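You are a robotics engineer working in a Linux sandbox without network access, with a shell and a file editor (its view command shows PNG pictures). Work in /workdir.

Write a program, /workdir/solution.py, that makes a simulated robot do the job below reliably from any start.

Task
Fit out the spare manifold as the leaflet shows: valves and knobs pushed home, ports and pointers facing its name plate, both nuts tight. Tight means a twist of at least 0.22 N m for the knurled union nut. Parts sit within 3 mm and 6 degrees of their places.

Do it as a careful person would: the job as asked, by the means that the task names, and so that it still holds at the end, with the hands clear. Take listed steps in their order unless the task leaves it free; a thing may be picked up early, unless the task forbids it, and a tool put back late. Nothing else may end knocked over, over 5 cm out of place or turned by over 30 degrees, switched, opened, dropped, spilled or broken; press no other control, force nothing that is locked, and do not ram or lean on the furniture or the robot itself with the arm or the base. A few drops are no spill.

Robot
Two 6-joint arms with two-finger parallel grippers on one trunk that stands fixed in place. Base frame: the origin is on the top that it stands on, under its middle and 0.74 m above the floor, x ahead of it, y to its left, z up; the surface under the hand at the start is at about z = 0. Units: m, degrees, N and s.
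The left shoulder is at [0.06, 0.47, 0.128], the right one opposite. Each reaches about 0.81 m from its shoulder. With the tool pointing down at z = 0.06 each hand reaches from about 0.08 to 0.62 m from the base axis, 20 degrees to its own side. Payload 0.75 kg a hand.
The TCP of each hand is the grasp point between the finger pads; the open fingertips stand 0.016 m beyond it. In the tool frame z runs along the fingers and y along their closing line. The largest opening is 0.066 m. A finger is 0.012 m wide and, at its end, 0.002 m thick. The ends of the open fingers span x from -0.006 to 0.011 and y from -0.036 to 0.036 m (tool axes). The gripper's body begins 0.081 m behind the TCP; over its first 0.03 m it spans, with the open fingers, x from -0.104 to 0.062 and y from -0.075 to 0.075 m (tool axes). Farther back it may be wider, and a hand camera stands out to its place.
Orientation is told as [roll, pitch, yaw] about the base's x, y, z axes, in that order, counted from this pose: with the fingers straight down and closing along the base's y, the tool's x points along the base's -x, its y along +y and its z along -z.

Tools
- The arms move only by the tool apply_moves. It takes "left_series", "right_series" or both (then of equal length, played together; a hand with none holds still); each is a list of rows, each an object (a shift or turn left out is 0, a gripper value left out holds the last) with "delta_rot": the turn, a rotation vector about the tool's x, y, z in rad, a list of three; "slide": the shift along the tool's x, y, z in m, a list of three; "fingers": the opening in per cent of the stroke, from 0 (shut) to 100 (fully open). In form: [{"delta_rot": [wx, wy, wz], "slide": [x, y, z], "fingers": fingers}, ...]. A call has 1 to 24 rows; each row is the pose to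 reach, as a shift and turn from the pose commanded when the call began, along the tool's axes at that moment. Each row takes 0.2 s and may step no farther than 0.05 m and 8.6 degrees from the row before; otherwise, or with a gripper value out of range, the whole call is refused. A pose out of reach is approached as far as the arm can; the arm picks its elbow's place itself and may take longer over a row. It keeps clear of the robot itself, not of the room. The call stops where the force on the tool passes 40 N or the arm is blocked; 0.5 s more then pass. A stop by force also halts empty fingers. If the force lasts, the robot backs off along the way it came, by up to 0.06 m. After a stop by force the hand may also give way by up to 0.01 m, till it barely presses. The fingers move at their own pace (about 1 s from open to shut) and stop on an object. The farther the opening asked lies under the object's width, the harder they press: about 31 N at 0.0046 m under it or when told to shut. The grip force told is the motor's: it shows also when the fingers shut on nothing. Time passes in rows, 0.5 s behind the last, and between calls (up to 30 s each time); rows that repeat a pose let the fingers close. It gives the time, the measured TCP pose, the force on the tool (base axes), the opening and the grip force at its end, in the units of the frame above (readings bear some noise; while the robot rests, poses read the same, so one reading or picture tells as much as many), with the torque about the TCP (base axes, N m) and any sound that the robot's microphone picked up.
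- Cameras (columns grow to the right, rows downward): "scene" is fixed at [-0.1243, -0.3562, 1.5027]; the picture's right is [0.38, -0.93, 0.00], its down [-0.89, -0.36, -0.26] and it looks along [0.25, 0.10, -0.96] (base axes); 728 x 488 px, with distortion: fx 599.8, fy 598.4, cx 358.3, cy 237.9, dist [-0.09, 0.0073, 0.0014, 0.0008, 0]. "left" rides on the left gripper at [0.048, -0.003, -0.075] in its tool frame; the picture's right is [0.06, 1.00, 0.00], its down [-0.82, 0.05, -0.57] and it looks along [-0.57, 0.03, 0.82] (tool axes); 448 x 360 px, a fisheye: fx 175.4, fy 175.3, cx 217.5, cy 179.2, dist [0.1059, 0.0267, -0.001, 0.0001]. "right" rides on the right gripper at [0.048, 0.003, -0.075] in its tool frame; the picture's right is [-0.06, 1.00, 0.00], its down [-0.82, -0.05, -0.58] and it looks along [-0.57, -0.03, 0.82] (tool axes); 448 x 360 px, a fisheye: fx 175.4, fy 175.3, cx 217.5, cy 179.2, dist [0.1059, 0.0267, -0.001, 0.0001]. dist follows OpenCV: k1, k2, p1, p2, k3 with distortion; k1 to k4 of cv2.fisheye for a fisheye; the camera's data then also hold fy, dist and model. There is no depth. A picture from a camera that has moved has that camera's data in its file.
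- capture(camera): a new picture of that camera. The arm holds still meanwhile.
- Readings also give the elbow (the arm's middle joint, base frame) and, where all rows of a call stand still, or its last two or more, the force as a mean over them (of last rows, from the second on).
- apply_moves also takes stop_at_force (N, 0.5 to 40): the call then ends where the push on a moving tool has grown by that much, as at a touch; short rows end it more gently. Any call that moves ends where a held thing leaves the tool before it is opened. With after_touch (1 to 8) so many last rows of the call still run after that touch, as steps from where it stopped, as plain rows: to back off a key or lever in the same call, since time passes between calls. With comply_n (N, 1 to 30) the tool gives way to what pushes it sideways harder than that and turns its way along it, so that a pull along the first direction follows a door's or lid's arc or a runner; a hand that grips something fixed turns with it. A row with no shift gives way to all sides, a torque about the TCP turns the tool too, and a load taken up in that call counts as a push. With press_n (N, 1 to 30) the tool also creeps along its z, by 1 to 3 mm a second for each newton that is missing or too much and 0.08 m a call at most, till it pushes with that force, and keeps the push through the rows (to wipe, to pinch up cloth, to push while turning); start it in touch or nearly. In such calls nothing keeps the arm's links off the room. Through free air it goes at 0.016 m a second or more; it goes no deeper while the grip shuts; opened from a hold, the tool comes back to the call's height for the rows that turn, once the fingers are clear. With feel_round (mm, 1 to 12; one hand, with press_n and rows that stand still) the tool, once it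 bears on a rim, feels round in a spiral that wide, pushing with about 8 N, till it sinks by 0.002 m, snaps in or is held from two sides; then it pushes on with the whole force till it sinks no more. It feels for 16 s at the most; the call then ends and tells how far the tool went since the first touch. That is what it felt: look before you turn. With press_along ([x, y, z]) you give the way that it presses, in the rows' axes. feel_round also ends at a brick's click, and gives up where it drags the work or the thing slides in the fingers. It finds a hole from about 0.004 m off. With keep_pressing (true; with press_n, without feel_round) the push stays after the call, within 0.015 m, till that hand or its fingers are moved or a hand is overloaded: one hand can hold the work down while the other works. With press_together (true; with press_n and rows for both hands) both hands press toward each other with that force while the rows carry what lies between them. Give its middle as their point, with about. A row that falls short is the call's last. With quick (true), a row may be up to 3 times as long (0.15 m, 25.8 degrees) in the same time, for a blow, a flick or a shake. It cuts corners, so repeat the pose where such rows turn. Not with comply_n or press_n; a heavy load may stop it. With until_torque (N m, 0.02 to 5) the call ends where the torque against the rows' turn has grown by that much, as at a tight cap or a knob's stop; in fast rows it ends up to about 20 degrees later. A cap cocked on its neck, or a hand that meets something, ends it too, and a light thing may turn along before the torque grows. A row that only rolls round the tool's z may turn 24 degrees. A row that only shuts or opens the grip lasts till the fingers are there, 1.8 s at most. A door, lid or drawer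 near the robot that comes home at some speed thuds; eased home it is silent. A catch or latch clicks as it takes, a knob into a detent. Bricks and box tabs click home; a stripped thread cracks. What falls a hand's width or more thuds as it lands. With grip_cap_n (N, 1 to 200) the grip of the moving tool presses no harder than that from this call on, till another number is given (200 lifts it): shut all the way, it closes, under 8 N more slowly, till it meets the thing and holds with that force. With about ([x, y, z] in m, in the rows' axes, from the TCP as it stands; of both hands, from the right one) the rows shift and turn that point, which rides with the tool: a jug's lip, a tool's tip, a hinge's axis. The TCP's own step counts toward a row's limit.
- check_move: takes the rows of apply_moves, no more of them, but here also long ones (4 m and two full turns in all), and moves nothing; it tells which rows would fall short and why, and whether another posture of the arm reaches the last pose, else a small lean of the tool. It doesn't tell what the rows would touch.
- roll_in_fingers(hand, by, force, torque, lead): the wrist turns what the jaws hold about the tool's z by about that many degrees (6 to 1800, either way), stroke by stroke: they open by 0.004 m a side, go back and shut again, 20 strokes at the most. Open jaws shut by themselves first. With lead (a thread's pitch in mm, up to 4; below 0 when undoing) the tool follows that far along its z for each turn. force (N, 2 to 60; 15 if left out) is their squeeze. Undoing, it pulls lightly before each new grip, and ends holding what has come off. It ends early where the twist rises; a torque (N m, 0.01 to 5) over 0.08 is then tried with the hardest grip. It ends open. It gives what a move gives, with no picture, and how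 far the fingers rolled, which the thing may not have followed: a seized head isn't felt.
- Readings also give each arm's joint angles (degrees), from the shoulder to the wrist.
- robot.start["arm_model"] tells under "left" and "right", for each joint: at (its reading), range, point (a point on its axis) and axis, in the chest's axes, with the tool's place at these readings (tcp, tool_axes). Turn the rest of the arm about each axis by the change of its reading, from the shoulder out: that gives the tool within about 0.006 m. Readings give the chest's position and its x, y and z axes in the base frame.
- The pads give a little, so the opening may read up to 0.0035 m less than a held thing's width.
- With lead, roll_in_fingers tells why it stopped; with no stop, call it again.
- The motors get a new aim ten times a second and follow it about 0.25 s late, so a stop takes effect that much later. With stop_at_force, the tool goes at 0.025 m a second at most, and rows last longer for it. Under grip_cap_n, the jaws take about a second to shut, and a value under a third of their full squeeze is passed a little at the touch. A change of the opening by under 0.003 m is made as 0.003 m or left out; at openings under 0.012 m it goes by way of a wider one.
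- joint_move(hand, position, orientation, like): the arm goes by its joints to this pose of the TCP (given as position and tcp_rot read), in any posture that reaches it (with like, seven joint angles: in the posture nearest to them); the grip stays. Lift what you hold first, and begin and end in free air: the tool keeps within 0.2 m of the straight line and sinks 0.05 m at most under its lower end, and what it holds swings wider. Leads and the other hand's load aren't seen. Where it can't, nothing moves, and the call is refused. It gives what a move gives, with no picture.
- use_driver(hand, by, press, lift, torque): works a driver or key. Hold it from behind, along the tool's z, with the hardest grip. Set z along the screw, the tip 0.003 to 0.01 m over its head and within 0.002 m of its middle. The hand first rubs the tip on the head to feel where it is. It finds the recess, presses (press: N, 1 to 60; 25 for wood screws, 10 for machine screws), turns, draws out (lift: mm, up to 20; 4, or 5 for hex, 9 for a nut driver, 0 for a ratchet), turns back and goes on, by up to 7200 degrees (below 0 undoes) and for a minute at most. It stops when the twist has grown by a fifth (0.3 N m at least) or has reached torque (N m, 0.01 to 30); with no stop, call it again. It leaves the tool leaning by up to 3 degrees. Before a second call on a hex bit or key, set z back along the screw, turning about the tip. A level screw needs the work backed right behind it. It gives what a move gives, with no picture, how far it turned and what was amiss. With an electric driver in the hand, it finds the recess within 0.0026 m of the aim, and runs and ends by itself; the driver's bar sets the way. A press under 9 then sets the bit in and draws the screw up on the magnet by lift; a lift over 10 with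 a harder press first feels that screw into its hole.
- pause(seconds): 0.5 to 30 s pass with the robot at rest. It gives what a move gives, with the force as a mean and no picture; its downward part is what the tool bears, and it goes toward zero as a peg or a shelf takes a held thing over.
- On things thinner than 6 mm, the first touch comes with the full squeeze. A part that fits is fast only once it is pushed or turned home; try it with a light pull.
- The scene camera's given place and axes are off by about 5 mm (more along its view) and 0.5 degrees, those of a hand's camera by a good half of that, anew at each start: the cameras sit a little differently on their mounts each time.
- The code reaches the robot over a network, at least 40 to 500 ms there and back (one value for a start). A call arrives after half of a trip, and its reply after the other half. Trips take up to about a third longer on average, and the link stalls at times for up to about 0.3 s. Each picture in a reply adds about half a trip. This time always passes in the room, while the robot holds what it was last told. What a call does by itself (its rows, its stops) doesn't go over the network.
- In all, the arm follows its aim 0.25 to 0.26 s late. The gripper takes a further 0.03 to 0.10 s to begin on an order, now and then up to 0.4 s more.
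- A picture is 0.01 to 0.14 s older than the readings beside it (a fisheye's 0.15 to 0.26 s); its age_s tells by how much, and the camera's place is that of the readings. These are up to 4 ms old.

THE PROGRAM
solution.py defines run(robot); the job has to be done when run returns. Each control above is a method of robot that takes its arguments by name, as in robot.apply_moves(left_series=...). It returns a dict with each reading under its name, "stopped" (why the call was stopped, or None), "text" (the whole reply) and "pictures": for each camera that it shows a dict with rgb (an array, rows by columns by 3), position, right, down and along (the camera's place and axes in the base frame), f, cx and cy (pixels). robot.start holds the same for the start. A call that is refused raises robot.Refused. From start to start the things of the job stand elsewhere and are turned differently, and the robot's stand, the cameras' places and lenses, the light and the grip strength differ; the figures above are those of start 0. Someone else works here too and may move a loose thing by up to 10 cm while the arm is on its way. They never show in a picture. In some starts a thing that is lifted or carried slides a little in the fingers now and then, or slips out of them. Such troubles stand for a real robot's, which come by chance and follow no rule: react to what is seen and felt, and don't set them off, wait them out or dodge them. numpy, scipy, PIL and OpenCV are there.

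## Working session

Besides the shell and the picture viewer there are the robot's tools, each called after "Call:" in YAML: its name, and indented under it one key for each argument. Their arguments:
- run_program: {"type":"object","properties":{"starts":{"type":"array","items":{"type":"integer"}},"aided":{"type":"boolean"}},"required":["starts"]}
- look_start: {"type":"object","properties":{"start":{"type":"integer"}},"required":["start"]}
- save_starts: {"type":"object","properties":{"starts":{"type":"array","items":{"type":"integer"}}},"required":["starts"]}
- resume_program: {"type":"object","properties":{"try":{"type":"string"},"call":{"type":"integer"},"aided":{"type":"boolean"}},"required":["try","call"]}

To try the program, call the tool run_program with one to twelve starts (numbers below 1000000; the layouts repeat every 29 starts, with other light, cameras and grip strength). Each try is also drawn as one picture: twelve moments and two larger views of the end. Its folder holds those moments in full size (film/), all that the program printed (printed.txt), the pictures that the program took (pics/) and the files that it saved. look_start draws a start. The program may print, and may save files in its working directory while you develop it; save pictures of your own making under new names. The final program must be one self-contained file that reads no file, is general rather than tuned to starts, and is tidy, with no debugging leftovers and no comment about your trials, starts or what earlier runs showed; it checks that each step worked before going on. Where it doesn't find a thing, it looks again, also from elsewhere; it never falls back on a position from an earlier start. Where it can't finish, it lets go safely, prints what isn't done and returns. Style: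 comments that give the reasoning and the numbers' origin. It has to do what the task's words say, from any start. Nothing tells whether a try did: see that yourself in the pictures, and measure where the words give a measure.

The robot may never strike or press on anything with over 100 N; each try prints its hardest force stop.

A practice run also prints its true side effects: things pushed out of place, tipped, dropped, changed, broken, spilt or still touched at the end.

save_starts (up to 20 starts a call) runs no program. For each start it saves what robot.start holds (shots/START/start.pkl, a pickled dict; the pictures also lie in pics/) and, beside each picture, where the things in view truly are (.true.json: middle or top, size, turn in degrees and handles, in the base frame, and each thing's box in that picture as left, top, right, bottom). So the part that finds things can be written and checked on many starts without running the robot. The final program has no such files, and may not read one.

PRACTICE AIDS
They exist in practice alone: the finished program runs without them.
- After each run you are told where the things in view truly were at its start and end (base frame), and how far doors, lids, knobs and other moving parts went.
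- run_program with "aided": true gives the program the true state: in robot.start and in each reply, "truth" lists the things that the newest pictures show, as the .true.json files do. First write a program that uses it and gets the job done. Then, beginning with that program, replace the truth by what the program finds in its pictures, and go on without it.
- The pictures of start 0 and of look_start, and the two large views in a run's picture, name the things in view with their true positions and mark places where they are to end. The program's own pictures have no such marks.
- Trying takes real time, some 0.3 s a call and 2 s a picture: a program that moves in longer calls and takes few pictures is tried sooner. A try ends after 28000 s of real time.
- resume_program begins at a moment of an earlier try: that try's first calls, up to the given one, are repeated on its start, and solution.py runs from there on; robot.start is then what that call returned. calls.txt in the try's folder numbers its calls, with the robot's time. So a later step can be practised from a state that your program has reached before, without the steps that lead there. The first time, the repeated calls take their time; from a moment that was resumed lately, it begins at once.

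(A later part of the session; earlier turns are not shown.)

```bash
cd /workdir; wc -l src/*.py; ls dev; cat src/k_job.py
```

```text
   130 src/a_geom.py
   240 src/b_shape.py
    63 src/c_parts.py
   242 src/d_view.py
   332 src/e_arm.py
   129 src/f_room.py
   256 src/g_find.py
   147 src/h_survey.py
   147 src/i_plan.py
   188 src/j_hand.py
   276 src/k_job.py
    24 src/l_run.py
  2174 total
ba.py
ba_finger.py
ba_man.py
ba_part.py
base.py
both.sh
build.py
calls.py
cam.py
d.sh
harvest.py
kerr.py
kerr2.py
kin.py
lag.py
lib.py
man.pkl
mont.py
ortho.py
poses.pkl
shots.py
sub.py
t1.py
t2.py
t20.py
t21.py
t22.py
t23.py
t24.py
t25.py
t26.py
t27.py
t3.py
t4.py
t5.py
t6.py
t7.py
t8.py
tri.py
v.py
x1.py
x2.py
x3.py
x4.py
x5.py
x6.py
x7.py
x8.py
x9.py
x_dbg.py
x_exp.py
x_log.py
x_only.py
x_probe.py
# ---------------------------------------------------------------------------------------------
# The job: the leaflet's steps, each checked before the next.
# ---------------------------------------------------------------------------------------------

# Heights of a part's origin over the bench in mm: at its first touch; where it has gone in far enough (a valve
# or knob may bind before it is down); where it is let go; where it then rests; and when it is fast.
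HEIGHTS = {'ring': (96, 97.8, 94.5, 92, 92), 'nipple': (98, 97.3, 94, 94, 94), 'plug': (98, 97.3, 94, 94, 94),
           'nut': (134, 90.3, 87, 87, 80.7), 'valve': (88.3, 82, 73.5, 74.1, 65.8), 'knob': (164.6, 159, 151.5, 152.2, 143.9)}
TOPS = {'valve': VALVE_LENGTH * MM, 'knob': HEAD_HEIGHT * MM}
ASKEW = 4.5 * DEG                              # the 6 allowed, less what the pictures may be off by
PITCH, STROKE = 2 * MM, 300 * DEG              # the nuts' thread; how far the wrist turns in one grip
ELBOW_ROOM = Thing('room', Shape().bulk((-85, -230, 0), (85, 230, 50)), np.eye(4))     # no part is cleared away to here
TIGHT = 0.36                                   # N m: the 0.22 asked, and up to 0.14 that the wrist's friction adds to the reading


class Seat:
    """A place on the manifold, and how far the work there has got."""

    def __init__(self, kind, y, name, under=None):
        self.kind, self.y, self.name, self.under = kind, y * MM, name, under
        self.entry, self.enough, self.release, self.loose, self.home = np.array(HEIGHTS[kind]) * MM
        self.part, self.pushed, self.done, self.tries = None, False, False, 0

    def pose_at(self, z, turned=0.0):
        """Ports and pointers face the name plate, at -x."""
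        return shift(0, self.y, z) @ yaw(np.pi + turned)

    def turned(self):
        return 0.0 if is_round(self.kind) else wrap(heading(self.part.pose[:3, 0]) - np.pi)

    def goals(self, things):
        """The part may be set on at any turn from which it can be turned home past its neighbours."""
        poses, costs, free = self.pose_at(self.release, TURNS), np.zeros(len(TURNS)), slice(None)
        if not is_round(self.kind):
            beside = [thing for thing in things if thing.kind == self.kind and abs(thing.pose[1, 3] - self.y) > 0.02]
            touch = TURNS[gaps(placed(poses, SHAPES[self.kind].skin[:, :3]), beside).min(1) < 3 * MM]
            free = (TURNS > touch[touch < 0].max(initial=-9)) & (TURNS < touch[touch > 0].min(initial=9))
            costs = 0.1 * abs(TURNS) + 0.5 * (TURNS != 0)
        return Goals(poses[free], costs[free], self.entry - self.release, self.enough - self.release)


def make_seats():
    """In the leaflet's order; left and right as seen from the name plate's side."""
    rings = [Seat('ring', PORT_Y, 'left centring ring'), Seat('ring', -PORT_Y, 'right centring ring')]
    ends = [Seat('nipple', PORT_Y, 'hose nipple', rings[0]), Seat('plug', -PORT_Y, 'blanking plug', rings[1])]
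    nuts = [Seat('nut', PORT_Y, 'left union nut', ends[0]), Seat('nut', -PORT_Y, 'right union nut', ends[1])]
    valves = [Seat('valve', y, f'valve {n + 1}') for n, y in enumerate(SPIGOT_YS)]
    knobs = [Seat('knob', y, f'knob {n + 1}', valves[n]) for n, y in enumerate(SPIGOT_YS)]
    return rings + ends + nuts + valves + knobs


def examine(room, seat, height):
    """See from two sides that the seat's part stands on its axis, at that height or its last one; gives its true height."""
    part, others = seat.part, room.things(seat.part)
    guesses = [part.at(seat.pose_at(z, seat.turned())) for z in (height, part.pose[2, 3])]
    views = [room.look(room.working)]
    for _ in range(2):
        view = room.look_at(part.middle, 0.15, unlike=views, slant=50 * DEG)
        views += [view] if view else []
        seen = max((refit(views, guess, others, (2, 2, 4), (3, 3, 10), (10, 6, 3, 2)) for guess in guesses), key=sureness)
        if sureness(seen) < 0.9:
            seen = max([seen, *shaken(views, seen, others)], key=lambda fitted: fitted.quality * (1 + 0.15 * (fitted is seen)))
        beside, tilt = norm(seen.pose[:2, 3] - (0, seat.y)), angle_between(seen.pose[:3, 2], EZ)
        highest = seat.loose + 2.5 * MM if is_round(seat.kind) else seat.enough + 1.5 * MM
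        if beside < 2.5 * MM and tilt < 7 * DEG and seat.home - 3 * MM < seen.pose[2, 3] < highest and sureness(seen) > 0.6:
            part.pose = seat.pose_at(seen.pose[2, 3], heading(seen.pose[:3, 0]) - np.pi)
            return seen.pose[2, 3]
    if seat.pushed:                            # it has snapped on and can't have gone: the sight was poor
        part.pose = guesses[0].pose
        return height
    seat.part, seat.done = None, False
    if sureness(seen) < 0.6:
        lose(room, part)
    part.pose = seen.pose
    raise Trouble(f'the {seat.name} does not sit right')


def move(room, part, planner):
    """Look at a loose part, take it and set it down as the planner says; gives the goals that it went to."""
    views = inspect(room, part)
    things = room.things(part)
    plan = planner(holds_of(room, part, things), things)
    if np.isinf(plan.cost):
        raise Trouble(f'no hand can take the {part.kind} and set it down')
    take(room, plan.arm, part, plan.grasp, views)
    put(room, plan.arm, plan.goals)
    return plan.goals


def bring(room, seat, loose):
    """Take the handiest of the loose parts to the seat, or a stage nearer to it."""
    def cost(part):
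        things = room.things(part)
        holds = holds_of(room, part, things)
        # Parts are taken from the seat's own side first, which leaves the others to the seats still to come.
        return min(direct_plan(room, holds, goals, things).cost, taking_cost(holds) + 8) - 3 * np.sign(seat.y) * part.middle[1] + part.troubles

    goals = seat.goals(room.things())
    part = min(loose, key=cost) if len(loose) > 1 else loose[0]
    part.troubles += 1
    if move(room, part, lambda holds, things: plan_for(room, seat.kind, holds, goals, things)) is goals:
        seat.part = part
        examine(room, seat, seat.loose)
        seat.done = seat.loose == seat.home
    part.troubles -= 1


def from_above(room, seat, height, opening, turns, sides=(0, 180, 15, -15, 165, -165), aside=0.0):
    """Bring a hand over the seat, on one of these sides of the part, so that it can follow the part through these turns.
    Gives the arm and the tool's pose with its fingertips at that height and its z on the seat's axis, or aside of it."""
    grasps = grasp_table(yaw(np.array(sides) * DEG) @ pitch(np.pi) @ shift(-aside, 0, -TIP_Z * MM), opening - NARROW)
    poses, things = seat.pose_at(height, np.array(turns)), room.things(seat.part)
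    costs = np.array([hold_costs(arm, poses, grasps, things).max(0) + 0.2 * (arm is not room.working) for arm in room.arms])
    if np.isinf(costs.min()):
        raise Trouble(f'no hand reaches the {seat.name} from above')
    which, side = np.unravel_index((costs + 0.02 * np.arange(len(sides))).argmin(), costs.shape)
    arm, tool = room.arms[which], poses[0] @ grasps['pose'][side]
    room.travel(arm, arm.solve(tool @ shift(z=-BACK)), opening, rest=1)
    room.look(arm)
    return arm, tool


def turn_home(room, seat):
    """Turn a valve or knob by its top till it faces the name plate."""
    height, opening = seat.part.pose[2, 3], BANDS[seat.kind][0][1] * MM + WIDE
    arm, tool = from_above(room, seat, height + TOPS[seat.kind] - 14 * MM, opening, np.linspace(seat.turned(), 0, 19))
    close_in(arm, tool, 0.022)
    arm.grip(0)
    arm.line(arm.tool @ yaw(seat.turned()), rest=1, until_torque=0.3)
    let_go(arm, opening)
    seat.part.pose = seat.pose_at(height)
    examine(room, seat, height)


def push_home(room, seat):
    """Push with the fingertips, since a grip slides at about the force that is needed. On a valve they stand on either side of its bore."""
    top = seat.part.pose[2, 3] + TOPS[seat.kind]
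    arm, tool = from_above(room, seat, top, 0.02 if seat.kind == 'valve' else 0.0, [0.0], aside=PAD_X * MM)
    arm.settle(tool @ shift(z=-5 * MM), 1.2 * MM, 3)
    arm.line(tool)
    for force in (12, 18, 24, 30):
        stopped = arm.send([arm.aim] * 9, press_n=force)
        snapped = 'snap' in str(room.link.readings.get('heard'))
        if stopped or snapped:
            break
    # The command has crept up to 45 mm below the tool, by an amount that isn't told.
    arm.send([arm.aim @ shift(z=-back) for back in np.arange(1, 7) * 0.016])
    seat.pushed = snapped
    seat.pushed = examine(room, seat, seat.home) < seat.home + (4 if snapped else 2) * MM
    if not seat.pushed:
        raise Trouble(f'the {seat.name} did not go home')


def run_down(arm, tool, turn):
    """One stroke of the wrist with the nut in the grip; tells whether it met a rising twist."""
    for angle in np.linspace(0, STROKE, 5)[1:]:
        goal = tool @ yaw(angle) @ shift(z=PITCH * angle / (2 * np.pi))
        if arm.line(goal, turn=turn, until_torque=0.2) or arm.reading('ft_torque')[2] > 0.3:
            return True
    return False


def tighten(arm, tool):
    """A seated nut's twist rises by 0.04 N m a degree, so it is turned in small steps; gives the largest twist."""
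    twists = []
    for angle in np.arange(3, 28, 3) * DEG:
        stopped = arm.line(tool @ yaw(angle), rest=1)
        twists.append(arm.reading('ft_torque')[2])
        if stopped or twists[-1] > TIGHT + 0.08:
            break
    return max(twists)


def screw_down(room, seat):
    """Turn the nut with the wrist, stroke by stroke, till it is tight."""
    opening = BANDS['nut'][0][1] * MM + 12 * MM
    arm, tool = from_above(room, seat, seat.loose + 5 * MM, opening, [0.0], TURNS / DEG)
    tool = tool @ yaw(-STROKE / 2 - arm.solve(tool)[5])
    if arm.room_at(arm.solve(tool @ yaw(np.linspace(0, STROKE, 21))), opening, room.things(seat.part)).min() < MM:
        raise Trouble(f'the hand has no room to turn the {seat.name}')
    room.travel(arm, arm.solve(tool @ shift(z=-BACK)), rest=1)
    room.look(arm)
    close_in(arm, tool, 0.028)
    seated, twist = False, 0.0
    for stroke in range(9):
        arm.grip(0)
        if seated:
            seated, twist = False, tighten(arm, tool)
        else:
            # It seats after about three turns. The stop comes 0.25 s late, so from then on the wrist goes slowly.
            seated = run_down(arm, tool, (7.5 if stroke < 2 else 4) * DEG)
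        if twist > TIGHT:
            break
        arm.grip(opening)
        arm.swing_to(arm.solve(tool))
        arm.settle(tool, 1.2 * MM, 3)
    let_go(arm, opening)
    height = examine(room, seat, seat.home)
    seat.done = twist > TIGHT and height < seat.home + 3 * MM
    if not seat.done:
        raise Trouble(f'the {seat.name} is not tight: {twist:.2f} N m')


def fasten(room, seat):
    """The next step for a part that stands at its seat."""
    if seat.kind == 'nut':
        screw_down(room, seat)
    elif abs(seat.turned()) > (ASKEW if seat.pushed else ASKEW / 1.5):
        turn_home(room, seat)
    elif not seat.pushed:
        push_home(room, seat)
    else:
        seat.done = True


def check_turns(room, seats):
    """The work on its neighbours may have turned a valve or knob; its seat is then open again."""
    for seat in seats:
        if seat.pushed:
            examine(room, seat, seat.home)
            seat.done = abs(seat.turned()) <= ASKEW


def put_aside(room, arm, seat):
    """After a trouble, put down what the hand still holds, so that it can be taken anew."""
    measure_load(room, arm)
    holds, things = [(arm, present_grasp(arm))], room.things()
    plan = staging_plan(room, arm.load.kind, holds, seat.goals(things), things)
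    if np.isinf(plan.cost):
        raise Trouble(f'there is no place to put the {arm.load.kind} down')
    put(room, arm, plan.goals)


def in_the_way(room, loose, fitted):
    """A loose part that the hands could hardly take once the fitted ones stand on the manifold, or None."""
    for part in loose:
        if norm(np.maximum(abs(part.middle[:2]) - (0, PORT_Y), 0)) < 0.13 and not part.looked_after:
            part.looked_after = True
            now, later = (taking_cost(holds_of(room, part, room.things(part) + more)) for more in ([], fitted))
            if later > max(5, now + 1.5):
                return part
    return None


def advance(room, seat, seats):
    """Do what the seat needs next, from what is known now."""
    loose = [part for part in room.parts if not any(part is s.part for s in seats)]
    fitted = [Thing(s.kind, SHAPES[s.kind], s.pose_at(s.home)) for s in seats]
    room.searches *= bool(missing(room))
    if holding := [arm for arm in room.arms if arm.load]:
        put_aside(room, holding[0], seat)
    elif missing(room) and room.searches < 3:
        search_again(room)
    elif seat.part:
        fasten(room, seat)
    elif part := in_the_way(room, loose, fitted):
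        move(room, part, lambda holds, things: direct_plan(room, holds, free_places(room, part.kind, things + [ELBOW_ROOM]), things))
    elif mine := [part for part in loose if part.kind == seat.kind]:
        bring(room, seat, mine)


def attempt(room, name, step, *arguments):
    """Do a step and tell whether it worked; what went wrong is printed."""
    try:
        step(room, *arguments)
    except (Trouble, room.link.robot.Refused) as trouble:
        print(f'{name}: {trouble}')
        return False
    return True


def work(room, seats):
    """Always work at the first seat that is still open; each gets a limited number of tries."""
    while seat := next((s for s in seats if not s.done and s.tries < 16 and (s.under is None or s.under.done)), None):
        seat.tries += 1
        attempt(room, seat.name, advance, seat, seats)
```

```bash
cd /workdir; cat src/e_arm.py src/j_hand.py src/l_run.py
```

```text
# ---------------------------------------------------------------------------------------------
# The arms: kinematics, calibration on the manifold, and moves that allow for the joints' friction.
# ---------------------------------------------------------------------------------------------

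UPPER_ARM, FOREARM, HAND = np.array([0.05955, 0, 0.3]), 0.3, 0.1997        # from robot.start['arm_model']
# The joints' ranges, narrowed by the 5 degrees that a reading may be off and away from the
# stretched elbow and the straight wrist, where small moves of the tool need large ones of the joints.
LOWEST, HIGHEST = np.array([-165, -95, 16, -150, 14, -168]) * DEG, np.array([165, 64, 168, 150, 120, 168]) * DEG
FULL_OPENING = 0.0659
PARKED = shift(0.24, 0, 0.17) @ pitch(np.pi)     # the tool at rest: straight ahead of the shoulder, well above the bench
CAMERA_MOUNTS = {'left': pose(rot(np.array([-28.14, -26.45, 83.64]) * DEG), (0.04774, -0.0029, -0.075)),
                 'right': pose(rot(np.array([-26.88, -28.6, 90.19]) * DEG), (0.04774, 0.003, -0.075))}
# A finger's corners in tool axes (mm, y from its pad): the two of its tip, and up its two sharp edges.
FINGER_CORNERS = np.array([(9.06, 0.03, 16.3), (-1.1, -0.1, 16.1), (19.75, 24.26, -38), (-27.42, 7.33, -55)])
FINGER_OUTLINE = np.array([(9.3, -0.3, 16.6), (-1.3, -0.4, 16.4), (-27.4, 7, -55), (-25, 6, -80), (-20, 35, -80),
                           (20, 35, -80), (21, 27, -62), (26, 26, -58), (27, 24, -46), (19.8, 24.5, -38)])
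PAD_X, TIP_Z = 4.0, 16.4                     # mm; the middle of a fingertip's edge, in tool axes
# The gripper's body, its cameras and the wrist, as spheres in tool axes, with 5 mm to spare.
BODY = np.array([(x, y, -96, 20) for x in (-15, 15) for y in range(-60, 61, 20)]
                + [(x, y, -96, 20) for x in (-89, -65, -40) for y in (-15, 15)]
                + [(48, 0, -88, 24), (-70, 0, -125, 37), (0, 0, -130, 50), (0, 0, -170, 47), (0, 0, -200, 47)]) * MM


def make_keep_out():
    """Round its mast and its arms' feet the robot lets no hand in; these sizes are fitted to what check_move tells.
    Within 10 mm of them it may still hold the hand back, which does no harm: the grasp falls short and another is tried."""
    shape = Shape(40).lathe([(65, 0), (65, 45), (45, 120), (45, 900)])
    for side in (1, -1):
        shape.lathe([(125, 0), (125, 28), (69, 146), (69, 175)], (60, 470 * side, 0))
    return Thing('robot', shape, np.eye(4))


KEEP_OUT = make_keep_out()


def links(q):
    """For arrays of joint angles: the elbow, the wrist and the tool's pose, counted from the shoulder."""
    q = np.moveaxis(q, -1, 0)
    R = about(2, q[0]) @ about(1, q[1])
    elbow = R @ UPPER_ARM
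    R = R @ about(1, q[2] - np.pi / 2)
    wrist = elbow + FOREARM * R[..., 0]
    R = R @ about(0, q[3]) @ about(1, q[4]) @ about(0, q[5]) @ about(1, np.pi / 2)
    return elbow, wrist, pose(R, wrist + HAND * R[..., 2])


def forward(q):
    return links(q)[2]


def inverse(T):
    """The joint angles, elbow up, for arrays of tool poses; out of reach the arm is stretched."""
    x, y, z = np.moveaxis(T[..., :3, 3] - HAND * T[..., :3, 2], -1, 0)
    out, upper = np.hypot(x, y), norm(UPPER_ARM)
    span = np.hypot(out, z)
    rise = np.arctan2(z, out) + np.arccos(np.clip((upper ** 2 + span ** 2 - FOREARM ** 2) / (2 * upper * span), -1, 1))
    waist, shoulder = np.arctan2(y, x), np.arctan2(UPPER_ARM[2], UPPER_ARM[0]) - rise
    dip = np.arctan2(upper * np.sin(rise) - z, out - upper * np.cos(rise))
    M = about(1, -dip) @ about(2, -waist) @ T[..., :3, :3] @ about(1, -np.pi / 2)
    return np.stack([waist, shoulder, dip - shoulder + np.pi / 2, np.arctan2(M[..., 1, 0], -M[..., 2, 0]),
                     np.arccos(np.clip(M[..., 0, 0], -1, 1)), np.arctan2(M[..., 0, 1], M[..., 0, 2])], -1)


def joint_margin(q):
    return np.minimum(q - LOWEST, HIGHEST - q).min(-1)


def strain(q):
    """What a posture costs: little in the middle of the ranges, inf outside them. A nearly
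    stretched arm is the least exact, and its friction reads as up to 27 N."""
    margin = joint_margin(q)
    cost = ramp(margin, 14 * DEG, 0) + 2 * ramp(q[..., 2], 42 * DEG, 16 * DEG) + 0.2 * abs(q[..., 3])
    return np.where(margin < 0, np.inf, cost)


def friction(q):
    """How far each joint sags under its command, and by how much more that has to lead it before it moves.
    Both are fitted to commands and readings, and grow with the levers at which the links' weights hang."""
    elbow, wrist, T = links(q)
    upper, fore, hand = np.array([elbow, wrist - elbow, T[:3, 2]]) @ (np.cos(q[0]), np.sin(q[0]), 0)
    load = 3.3 * upper + 1.84 * fore + 0.14 * hand
    return (np.array([0, 0.21 + load, 2.37 * fore - 0.31, 0, 0.25 * hand, 0]) * DEG,
            np.array([0.14, 0.52 + 0.53 * abs(load), 0.47, 0.19, 0.2, 0.22]) * DEG)


def finger_edges(width):
    s = Shape(1.0)
    for side in (1, -1):
        a, b, c, d = (FINGER_CORNERS + [0, width / MM / 2, 0]) * [1, side, 1]
        for start, end, first, last in ((a, b, 0.12, 0.88), (b, d, 0.03, 0.95), (a, c, 0.03, 0.9)):
            s.line(start + first * (end - start), start + last * (end - start), EX - EZ, EX - EZ)
    return s


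# Points on one finger in tool axes (mm, y from its pad); it widens and thickens from the tip on.
FINGER = np.array([(x, y, TIP_Z - back, 0) for back in (0, 4, 8, 13, 19, 26, 34, 43, 54, 66, 80)
                   for x in np.linspace(-1.3 - 0.366 * back, 9.3 + 0.2 * back, 3 if back < 30 else 4)
                   for y in (0.1 * back, 2 + 0.42 * min(back, 60))])


def fingers_at(width):
    """Both fingers as spheres without radius, for an opening or an array of them."""
    one = FINGER * MM + np.multiply.outer(width, [0, 0.5, 0, 0])[..., None, :]
    return np.concatenate([one, one * [1, -1, 1, 1]], -2)


ROUGH_HAND = np.vstack([fingers_at(0.046)[::7], BODY])


def placed(T, spheres):
    """Points or spheres given in the axes of each of the poses T, in the outer axes."""
    centres, radii = spheres[..., :3] @ np.swapaxes(T[..., :3, :3], -1, -2) + T[..., None, :3, 3], spheres[..., 3:]
    return np.concatenate([centres, np.broadcast_to(radii, centres.shape[:-1] + radii.shape[-1:])], -1)


class Link:
    """The line to the robot; it keeps the newest readings."""

    def __init__(self, robot):
        self.robot, self.readings = robot, robot.start

    def call(self, name, **arguments):
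        self.readings = getattr(self.robot, name)(**arguments)
        return self.readings

    def picture(self, camera):
        return self.robot.capture(camera=camera)['pictures'][camera]


class Arm:
    """One arm. Its poses and joint angles are the true ones, in the bench frame, unless named as read."""

    def __init__(self, link, name):
        self.link, self.name, self.side = link, name, 1 if name == 'left' else -1
        self.shoulder_read = np.array([0.06, 0.47 * self.side, 0.1281])
        self.base = np.eye(4)                    # the robot's base in the bench frame
        self.errors = np.zeros(15)               # of the joints (6), the shoulder's place (3), the camera (6)
        self.sightings = []
        self.local = np.eye(4)                   # what the newest picture adds to them, for this posture
        self.aim = np.eye(4)                     # the commanded pose, which the robot doesn't tell
        self.adrift = True                       # whether a stop, a push or a row out of reach has changed that
        self.load, self.grasp = None, None       # the part in the fingers, at its pose in tool axes, and how it was taken
        self.sight = None                        # the view that gave that pose
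        # The fingers show in every picture, and so tell how the camera really sits on the hand.
        view = View(link.robot.start['pictures'][name])
        view.pose = CAMERA_MOUNTS[name]
        fingers = Thing('fingers', finger_edges(self.width), np.eye(4))
        self.mount = inv(fit([view], fingers, known_to(2.5, 0.2), (16, 10, 6, 4, 2, 2)).pose) @ CAMERA_MOUNTS[name]

    def reading(self, what):
        return np.array(self.link.readings[f'{self.name}_{what}'], float)

    @property
    def width(self):
        return float(self.reading('width'))

    @property
    def read(self):
        """The joint angles as read; the tool's pose gives them finer than their own readings do."""
        a, b, c = self.reading('tcp_rot') * DEG
        return inverse(pose(about(2, c) @ about(1, b) @ about(0, a) @ about(1, np.pi), self.reading('position') - self.shoulder_read))

    @property
    def q(self):
        return self.read + self.errors[:6]

    @property
    def shoulder(self):
        return self.local @ self.base @ shift(*self.shoulder_read + self.errors[6:9])

    @property
    def tool(self):
        return self.shoulder @ forward(self.q)

    def solve(self, T):
        return inverse(inv(self.shoulder) @ T)

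    # ----- the room that it takes up

    def foot(self):
        shape = Shape(40).lathe([(111, 0), (111, 22), (72, 22), (72, 175)])
        return Thing('arm', shape, self.base @ shift(*self.shoulder_read[:2]))

    def body(self, with_hand):
        """The links as they stand now, generously."""
        elbow, wrist, T = links(self.q)
        shape = Shape(40).rod(-0.15 * elbow / MM, 1.15 * elbow / MM, 68).rod(elbow / MM, wrist / MM, 52)
        if with_hand:
            shape.lathe([(50, -240), (112, -150), (112, -78), (70, -60), (42, 18)], T[:3, 3] / MM, T[:3, :3])
        return Thing('arm', shape, self.shoulder)

    def leeway(self, q):
        """How far the hand keeps off the robot itself, which goes by the angles as read. The wrist
        also has to stay ahead of the waist's axis, or the waist would swing round."""
        elbow, wrist, T = links(q - self.errors[:6])
        hand = placed(T, ROUGH_HAND)
        along = np.clip(hand[..., :3] @ elbow[..., None] / (UPPER_ARM @ UPPER_ARM), 0, 1)
        upper_arm = norm(hand[..., :3] - along * elbow[..., None, :]) - hand[..., 3] - 0.07
        ahead = wrist[..., 0] * np.cos(q[..., 0]) + wrist[..., 1] * np.sin(q[..., 0]) - 0.07
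        return np.minimum(np.minimum(gaps(hand + np.r_[self.shoulder_read, 0], [KEEP_OUT], bench=False), upper_arm).min(-1), ahead)

    def room_at(self, q, width, things, load=None):
        """How far the arm at these joint angles, with this load (spheres in tool axes), keeps off the things and itself."""
        elbow, wrist, T = links(q)
        forearm = wrist[..., None, :] + np.array([0.2, 0.45, 0.7])[:, None] * (elbow - wrist)[..., None, :]
        spheres = np.concatenate([placed(T, fingers_at(width)), placed(T, BODY if load is None else np.vstack([BODY, load])),
                                  np.concatenate([forearm, np.full(forearm.shape[:-1] + (1,), 0.05)], -1)], -2)
        return np.minimum(gaps(placed(self.shoulder, spheres), things).min(-1), self.leeway(q))

    # ----- seeing

    def cameras(self, read, errors):
        """The camera's poses for arrays of readings (second index) and of errors (first index)."""
        tools = shift(*(self.shoulder_read + errors[:, None, 6:9]).transpose(2, 0, 1)) @ forward(read + errors[:, None, :6])
        return self.base @ tools @ np.array([nudged(self.mount, e[9:]) for e in errors])[:, None]

    def place_camera(self, view):
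        view.pose = self.cameras(view.read[None], self.errors[None])[0, 0]

    def look(self):
        """A picture from this hand, with the fingers masked; the arm must have come to rest."""
        view = View(self.link.picture(self.name))
        view.arm, view.read, view.arms = self, self.read, [self.body(with_hand=False)]
        self.local = np.eye(4)
        self.place_camera(view)
        view.clear[338:] = 0                     # the palm
        for side in (1, -1):
            corners = (FINGER_OUTLINE * MM + EY * self.width / 2) * [1, side, 1]
            outline = np.linspace(corners, np.roll(corners, -1, 0), 8, axis=1).reshape(-1, 3)
            uv = np.round(view.pixels(apply(inv(nudged(self.mount, self.errors[9:])), outline))).astype(np.int32)
            cv2.fillPoly(view.clear, [uv], 0)
            cv2.polylines(view.clear, [uv], True, 0, 6)
        return view

    def calibrate(self, view, seen):
        """Take in how this view showed the manifold, and solve for the arm's errors anew."""
        camera = inv(seen.pose) @ view.pose
        covariance = np.linalg.inv(carry(camera).T @ seen.information @ carry(camera) + known_to(50, 20))
        # The model of constant joint errors holds to about 0.5 mm and 0.15 degrees.
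        covariance += np.diag(spread_of(0.5, 0.15) ** 2)
        self.sightings.append((view.read, camera, np.linalg.cholesky(np.linalg.inv(covariance)).T))
        del self.sightings[10:-24]               # the survey's, which lie wide apart, and the newest stay
        read, cameras, weights = (np.array(column) for column in zip(*self.sightings))
        expected = np.r_[np.full(6, 2.5 * DEG), np.full(3, 10 * MM), spread_of(0.4, 0.15)]
        for _ in range(4):                       # Gauss-Newton, in units of the expected errors, soft on outliers
            D = inv(cameras) @ self.cameras(read, self.errors + np.vstack([np.zeros(15), np.diag(expected) / 100]))
            misfits = (weights @ np.concatenate([D[..., :3, 3], sine_vector(D[..., :3, :3])], -1)[..., None]).reshape(16, -1)
            J = (misfits[1:] - misfits[0]) * 100
            trust = J / np.hypot(1, misfits[0] / 2)
            self.errors = self.errors - expected * np.linalg.solve(trust @ J.T + np.eye(15), trust @ misfits[0] + self.errors / expected)
        self.place_camera(view)

    # ----- moving

    def send(self, aims, width=None, **options):
        """Command these poses, one a row; gives why the robot stopped, or None."""
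        for first in range(0, len(aims), 21):    # so that a call turns the tool by less than half a turn
            steps = [step_between(self.aim, aim) for aim in aims[first:first + 21]]
            rows = [{'slide': step[:3].tolist(), 'delta_rot': step[3:].tolist()} for step in steps]
            if width is not None:
                rows[0]['fingers'] = float(np.clip(100 * width / FULL_OPENING, 0, 100))
            reply = self.link.call('apply_moves', **{f'{self.name}_series': rows}, **options)
            self.aim = nudged(self.aim, steps[-1])
            self.adrift |= bool(reply['stopped']) or 'press_n' in options or 'out of reach' in reply['text']
            if reply['stopped']:
                return reply['stopped']
        return None

    def follow(self, joints, width=None, rest=0, **options):
        """Go through these joint angles, each command leading its joint by just its slack; rest adds rows that stand still."""
        if self.adrift:
            self.anchor()
        lead, commands = np.zeros(6), [inverse(self.aim)]
        goals = np.array(joints) - self.errors[:6]
        for goal, step in zip(goals, np.diff([self.read, *goals], axis=0)):
            lead = np.clip(lead + step / (0.1 * DEG), -1, 1)
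            sag, slack = friction(goal + self.errors[:6])
            command = goal - sag + lead * slack
            jump = step_between(forward(commands[-1]), forward(command))
            rows = max(norm(jump[:3]) / 0.045, norm(jump[3:]) / (8 * DEG))
            commands.extend(np.linspace(commands[-1], command, int(rows) + 2)[1:])
        return self.send(forward(np.array(commands[1:] + commands[-1:] * rest)), width, **options)

    def line(self, goal, pace=0.02, turn=6 * DEG, **options):
        """Take the tool straight to the goal, by at most that shift and turn a row."""
        start = self.tool
        step = step_between(start, goal)
        rows = int(max(norm(step[:3]) / pace, norm(step[3:]) / turn)) + 1
        poses = np.array([nudged(start, step * (i + 1) / rows) for i in range(rows)])
        return self.follow(self.solve(poses), **options)

    def miss(self, goal):
        return norm(self.tool[:3, 3] - goal[:3, 3])

    def settle(self, goal, within, tries, **options):
        """Go to the goal, and again till the tool is that near. Each call ends some 0.9 mm off
        along each axis by chance, so only a small share of a miss is taken for a lasting error."""
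        aim = goal
        for _ in range(tries):
            if self.line(aim, **options) or self.miss(goal) < within:
                break
            aim = shift(*0.3 * np.clip((goal - self.tool)[:3, 3], -3 * MM, 3 * MM)) @ aim

    def swing_to(self, q, **options):
        """Turn all joints evenly to the angles q, at 0.2 m/s at most."""
        return self.follow(between(self.q, q, 0.04, 7.5 * DEG)[1:], **options)

    def grip(self, width, **options):
        return self.send([self.aim], width, **options)

    def jump_to(self, T, **options):
        """Command this pose outright, counted from the shoulder as read; unlike rows, that leaves the command known."""
        R = T[:3, :3] @ about(1, np.pi)
        angles = np.arctan2([R[2, 1], -R[2, 0], R[1, 0]], [R[2, 2], norm(R[:2, 0]), R[0, 0]])
        self.link.call('joint_move', hand=self.name, position=(T[:3, 3] + self.shoulder_read).tolist(),
                       orientation=(angles / DEG).tolist(), **options)
        self.aim, self.adrift = T, False

    def anchor(self):
        """Make the command known again by commanding the present pose; failing that, a stop has left it at the reading."""
        try:
            self.jump_to(forward(self.read - friction(self.q)[0]), like=self.reading('joint angles').tolist())
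        except self.link.robot.Refused:
            self.aim, self.adrift = forward(self.read), False


def between(a, b, pace, angle):
    """Joint angles from a to b, so close that the tool shifts and turns by no more than that between them."""
    poses = forward(np.linspace(a, b, 9))
    steps = inv(poses[:-1]) @ poses[1:]
    turned = np.arccos(np.clip((np.trace(steps[:, :3, :3], axis1=1, axis2=2) - 1) / 2, -1, 1))
    return np.linspace(a, b, int(8 * max(norm(steps[:, :3, 3]).max() / pace, turned.max() / angle)) + 2)
# ---------------------------------------------------------------------------------------------
# Handling a part: taking it, seeing how it sits in the fingers, and setting it down.
# ---------------------------------------------------------------------------------------------

HOVER = 14 * MM                                # a carried part stops this far above its first touch
# Where a part catches on a rim, it is tried again so far off (mm): along the line of sight, on which its place is least sure, and across.
OFFSETS = [(0, 0), (0, 0), (1.5, 0), (-1.5, 0), (0, 1.5), (0, -1.5), (3, 0), (-3, 0)]


def lose(room, part):
    """The part isn't where it was thought to be: look for it round there."""
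    room.parts.remove(part)
    search_near(room, part.middle)
    raise Trouble(f'a {part.kind} was not where it had been seen')


def review(room, view, part):
    """Someone may have moved a part: see that those round this one are still there."""
    for other in room.parts[:]:
        if other is not part and other.middle[2] < 0.06 and norm(other.middle - part.middle) < 0.15:
            others = room.things(other)
            if visible(view, other, others) > 0.9 and sureness(refit([view], other, others, 3, 5)) < 0.45:
                lose(room, other)


def inspect(room, part, unlike=()):
    """Look at a loose part closely, and take over how it really lies."""
    view = room.look_at(part.middle, 0.17, unlike=unlike, slant=25 * DEG)
    if view is None:
        return []
    views, others = [view, *unlike], room.things(part)
    seen = recognise(views, [], others, part)
    if sureness(seen) < 1 and not unlike:
        return inspect(room, part, views)
    if sureness(seen) < 0.7:
        lose(room, part)
    part.pose = seen.pose
    review(room, view, part)
    return views


def opening_for(arm, tool, width, things):
    """The widest opening round a part of that width that leaves the fingers as much room as a narrow one."""
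    openings = width + np.linspace(WIDE, NARROW, 5)
    q = arm.solve(tool @ shift(z=-np.array([0.004, 0.015, 0.03])))
    spare = np.array([arm.room_at(q, opening, things).min() for opening in openings])
    return openings[np.argmax(spare >= min(spare[-1], 5 * MM) - 0.2 * MM)]


def close_in(arm, tool, back):
    """From so far back along its z, bring the tool to that pose; where something is in the way, back out."""
    arm.settle(tool @ shift(z=-back), 2.5 * MM, 2)
    arm.settle(tool, 1.5 * MM, 3, pace=8 * MM)
    if arm.miss(tool) > 3.5 * MM:
        arm.adrift = True
        arm.line(tool @ shift(z=-BACK))
        raise Trouble('the fingers met something')


def let_go(arm, opening):
    arm.grip(opening)
    arm.line(arm.tool @ shift(z=-BACK), pace=12 * MM, rest=1)


def take(room, arm, part, grasp, views):
    """Grip the part and lift it. The last look, along the fingers, leaves little of the arm's errors between hand and part."""
    others = room.things(part)
    opening = opening_for(arm, part.pose @ grasp['pose'], grasp['width'], others)
    room.travel(arm, arm.solve(part.pose @ grasp['pose'] @ shift(z=-BACK)), opening, rest=1)
    view = room.look(arm)
    seen = refit([view], refit([view, *views], part, others, 2, 5), others, 1.5, 2)
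    if sureness(seen) < 0.6:
        lose(room, part)
    part.pose, tool = seen.pose, seen.pose @ grasp['pose']
    if arm.room_at(arm.solve(tool), opening, others) < 0.5 * MM:      # keep the fingertips off what it lies on
        tool = tool @ shift(z=-1.5 * MM)
    part.failed.append(tool[:3, :3])           # till it has worked
    close_in(arm, tool, 0.032)
    arm.grip(0)
    if not -7 * MM < arm.width - grasp['width'] < 4 * MM:            # the pads give by up to 3.5 mm
        let_go(arm, max(opening, arm.width + NARROW))
        raise Trouble(f'the fingers did not close on the {part.kind} as planned')
    room.parts.remove(part)
    arm.load, arm.grasp, arm.sight, part.failed = part, grasp, None, []
    part.pose = inv(arm.tool) @ part.pose
    arm.line(shift(z=LIFT) @ arm.tool, pace=10 * MM, rest=1)
    measure_load(room, arm)


def check_load(arm):
    if arm.width < arm.grasp['width'] / 2:
        kind, arm.load = arm.load.kind, None
        raise Trouble(f'a {kind} slipped out of the fingers')


def present_grasp(arm):
    return grasp_table(inv(arm.load.pose)[None], arm.grasp['width'], arm.grasp['band'])


def has_slid(old, new, part, elsewhere):
    """Whether the part's edges in the old view have left their pixels in the new one, as they would with the part elsewhere.
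    The camera rides with the hand, so this holds whatever the light and the background do."""
    edges = Edges(old, part)
    before, strength = edges.search(1.5, count=1)
    edges.view = new
    after, still = edges.search(2.5)
    telling = strength[:, 0] * (abs(edges.jacobian @ step_between(part.pose, elsewhere.pose)) > 1.2)
    return telling @ (still * (abs(after - before) < 0.5)).max(1) < 0.3 * telling.sum()     # 0.6 stay on a part at rest


def measure_load(room, arm):
    """See how the part sits in the fingers."""
    check_load(arm)
    view, load, things = room.look(arm), arm.load, room.things()
    # The pads centre the band and set the axis square to the closing line; it may slide and pivot between them.
    band = load.pose @ arm.grasp['band']
    middle, axis = band[:3, 3] * (1, 0, 1), unit(band[:3, 2] * (1, 0, 1))
    pads = arm.tool @ pose(np.c_[np.cross(EY, axis), EY, axis], middle)
    guess = load.at(arm.tool @ pose(swing(band[:3, 2], axis) @ band[:3, :3], middle) @ inv(arm.grasp['band']))
    between_pads = inv(guess.pose) @ pads
    if load.kind == 'valve':                   # the grip flattens its rubber by up to 5 mm; the pads give by 0.9 mm
        share = min((arm.width + 0.9 * MM) / arm.grasp['width'], 1)
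        guess.shape = Squashed(load.shape, between_pads[:3, 3], between_pads[:3, 1], share)
    # Only a knob's pointer shows its roll; a valve's port is mostly behind a finger.
    roll = 2 if load.kind == 'knob' else 0.2

    def fitted(start, mm, degrees):
        stiffness = known_to((mm, 0.3, mm), (1.5, degrees, roll * degrees), inv(between_pads))
        return rated([view], fit([view], start, stiffness, (10, 6, 3, 2), things, guess.pose), things)

    seen = fitted(guess, 2, 3)
    if sureness(seen) < 0.9:
        tries = sweep([view], guess, pads, spread_of((5, 0.3, 5), (1, 15, 8 * roll)), things)[:3]
        seen = max([seen] + [fitted(start, 6, 15) for start in tries], key=lambda part: part.quality * (1 + 0.15 * (part is seen)))
    # The first sight, against the bare bench, is the best; it is kept till the part has slid.
    if arm.sight:
        arm.sight.pose = view.pose
    if sureness(seen) > 0.8 and (arm.sight is None or has_slid(arm.sight, view, guess, seen)):
        load.pose, arm.sight = inv(arm.tool) @ seen.pose, view


def hover(room, arm, goals):
    """Bring the held part over the best of the goals and see it there; gives that goal.
    If it sits so deep in the fingers that they would touch first, it may be let go 3 mm higher."""
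    things, chosen = room.things(), None
    for _ in range(4):
        exact, higher = (goals.rate(arm, present_grasp(arm), things, up)[:, 0] for up in (0, 3 * MM))
        costs = np.minimum(exact, higher + 4)
        if np.isinf(costs.min(initial=np.inf)):
            break
        if chosen is not None and np.isfinite(costs[chosen]):
            return goals.poses[chosen]
        chosen = costs.argmin()
        room.travel(arm, arm.solve(shift(z=goals.entry + HOVER) @ goals.poses[chosen] @ inv(arm.load.pose)), rest=1)
        measure_load(room, arm)
    raise Trouble(f'the {arm.load.kind} sits in the fingers so that it cannot be set down there')


def sink(arm, tool, entry):
    """Lower the tool towards that pose in short steps; gives how far above it the tool ends. It presses
    with about 0.7 N for each mm that it is held up, and some 8 N take a part over a chamfer."""
    for height in np.append(np.arange(entry - 5 * MM, 2 * MM, -7 * MM), -0.5 * MM):
        if arm.line(shift(z=height) @ tool, pace=4 * MM) or arm.tool[2, 3] - tool[2, 3] > height + 8 * MM:
            break
    return arm.tool[2, 3] - tool[2, 3]


def put(room, arm, goals):
    """Set the held part down at the best of the goals and let go; on the bench any touch will do."""
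    part = arm.load
    for along, across in OFFSETS:
        goal = hover(room, arm, goals)
        if goals.entry:
            arm.settle(shift(z=goals.entry + 5 * MM) @ goal @ inv(part.pose), 1.2 * MM, 3, rest=1)
            measure_load(room, arm)
        sight = yaw(heading((goal - arm.tool @ arm.mount)[:3, 3]))
        tool = shift(*apply(sight, (along * MM, across * MM, 0))) @ goal @ inv(part.pose)
        arm.settle(shift(z=goals.entry + 4 * MM) @ tool, 1.5 * MM, 2)
        if (short := sink(arm, tool, goals.entry)) < goals.play:
            break
        arm.line(shift(z=goals.entry + HOVER) @ tool, pace=8 * MM)
    else:
        raise Trouble(f'the {part.kind} did not go down into its place')
    check_load(arm)
    opening = opening_for(arm, tool, arm.grasp['width'], room.things())
    arm.load, part.pose = None, shift(z=short) @ goal
    room.parts.append(part)
    let_go(arm, opening)
def wind_up(room):
    """Put down whatever is still held, and take the hands clear."""
    for arm in room.arms:
        if arm.load:
            put(room, arm, free_places(room, arm.load.kind, room.things()))
    if room.working:
        room.park(room.working)


def take_stock(room):
    views = survey(room)
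    find_scenery(room, views)
    search(room, views)


def run(robot):
    room, seats = Room(robot), make_seats()
    if attempt(room, 'Survey', take_stock):
        work(room, seats)
        attempt(room, 'Last check', check_turns, seats)
        work(room, seats)
    any(attempt(room, 'Winding up', wind_up) for _ in range(3))
    left = [seat.name for seat in seats if not seat.done]
    print(f'Not done: {", ".join(left)}' if left else 'The manifold is fitted out.')
```

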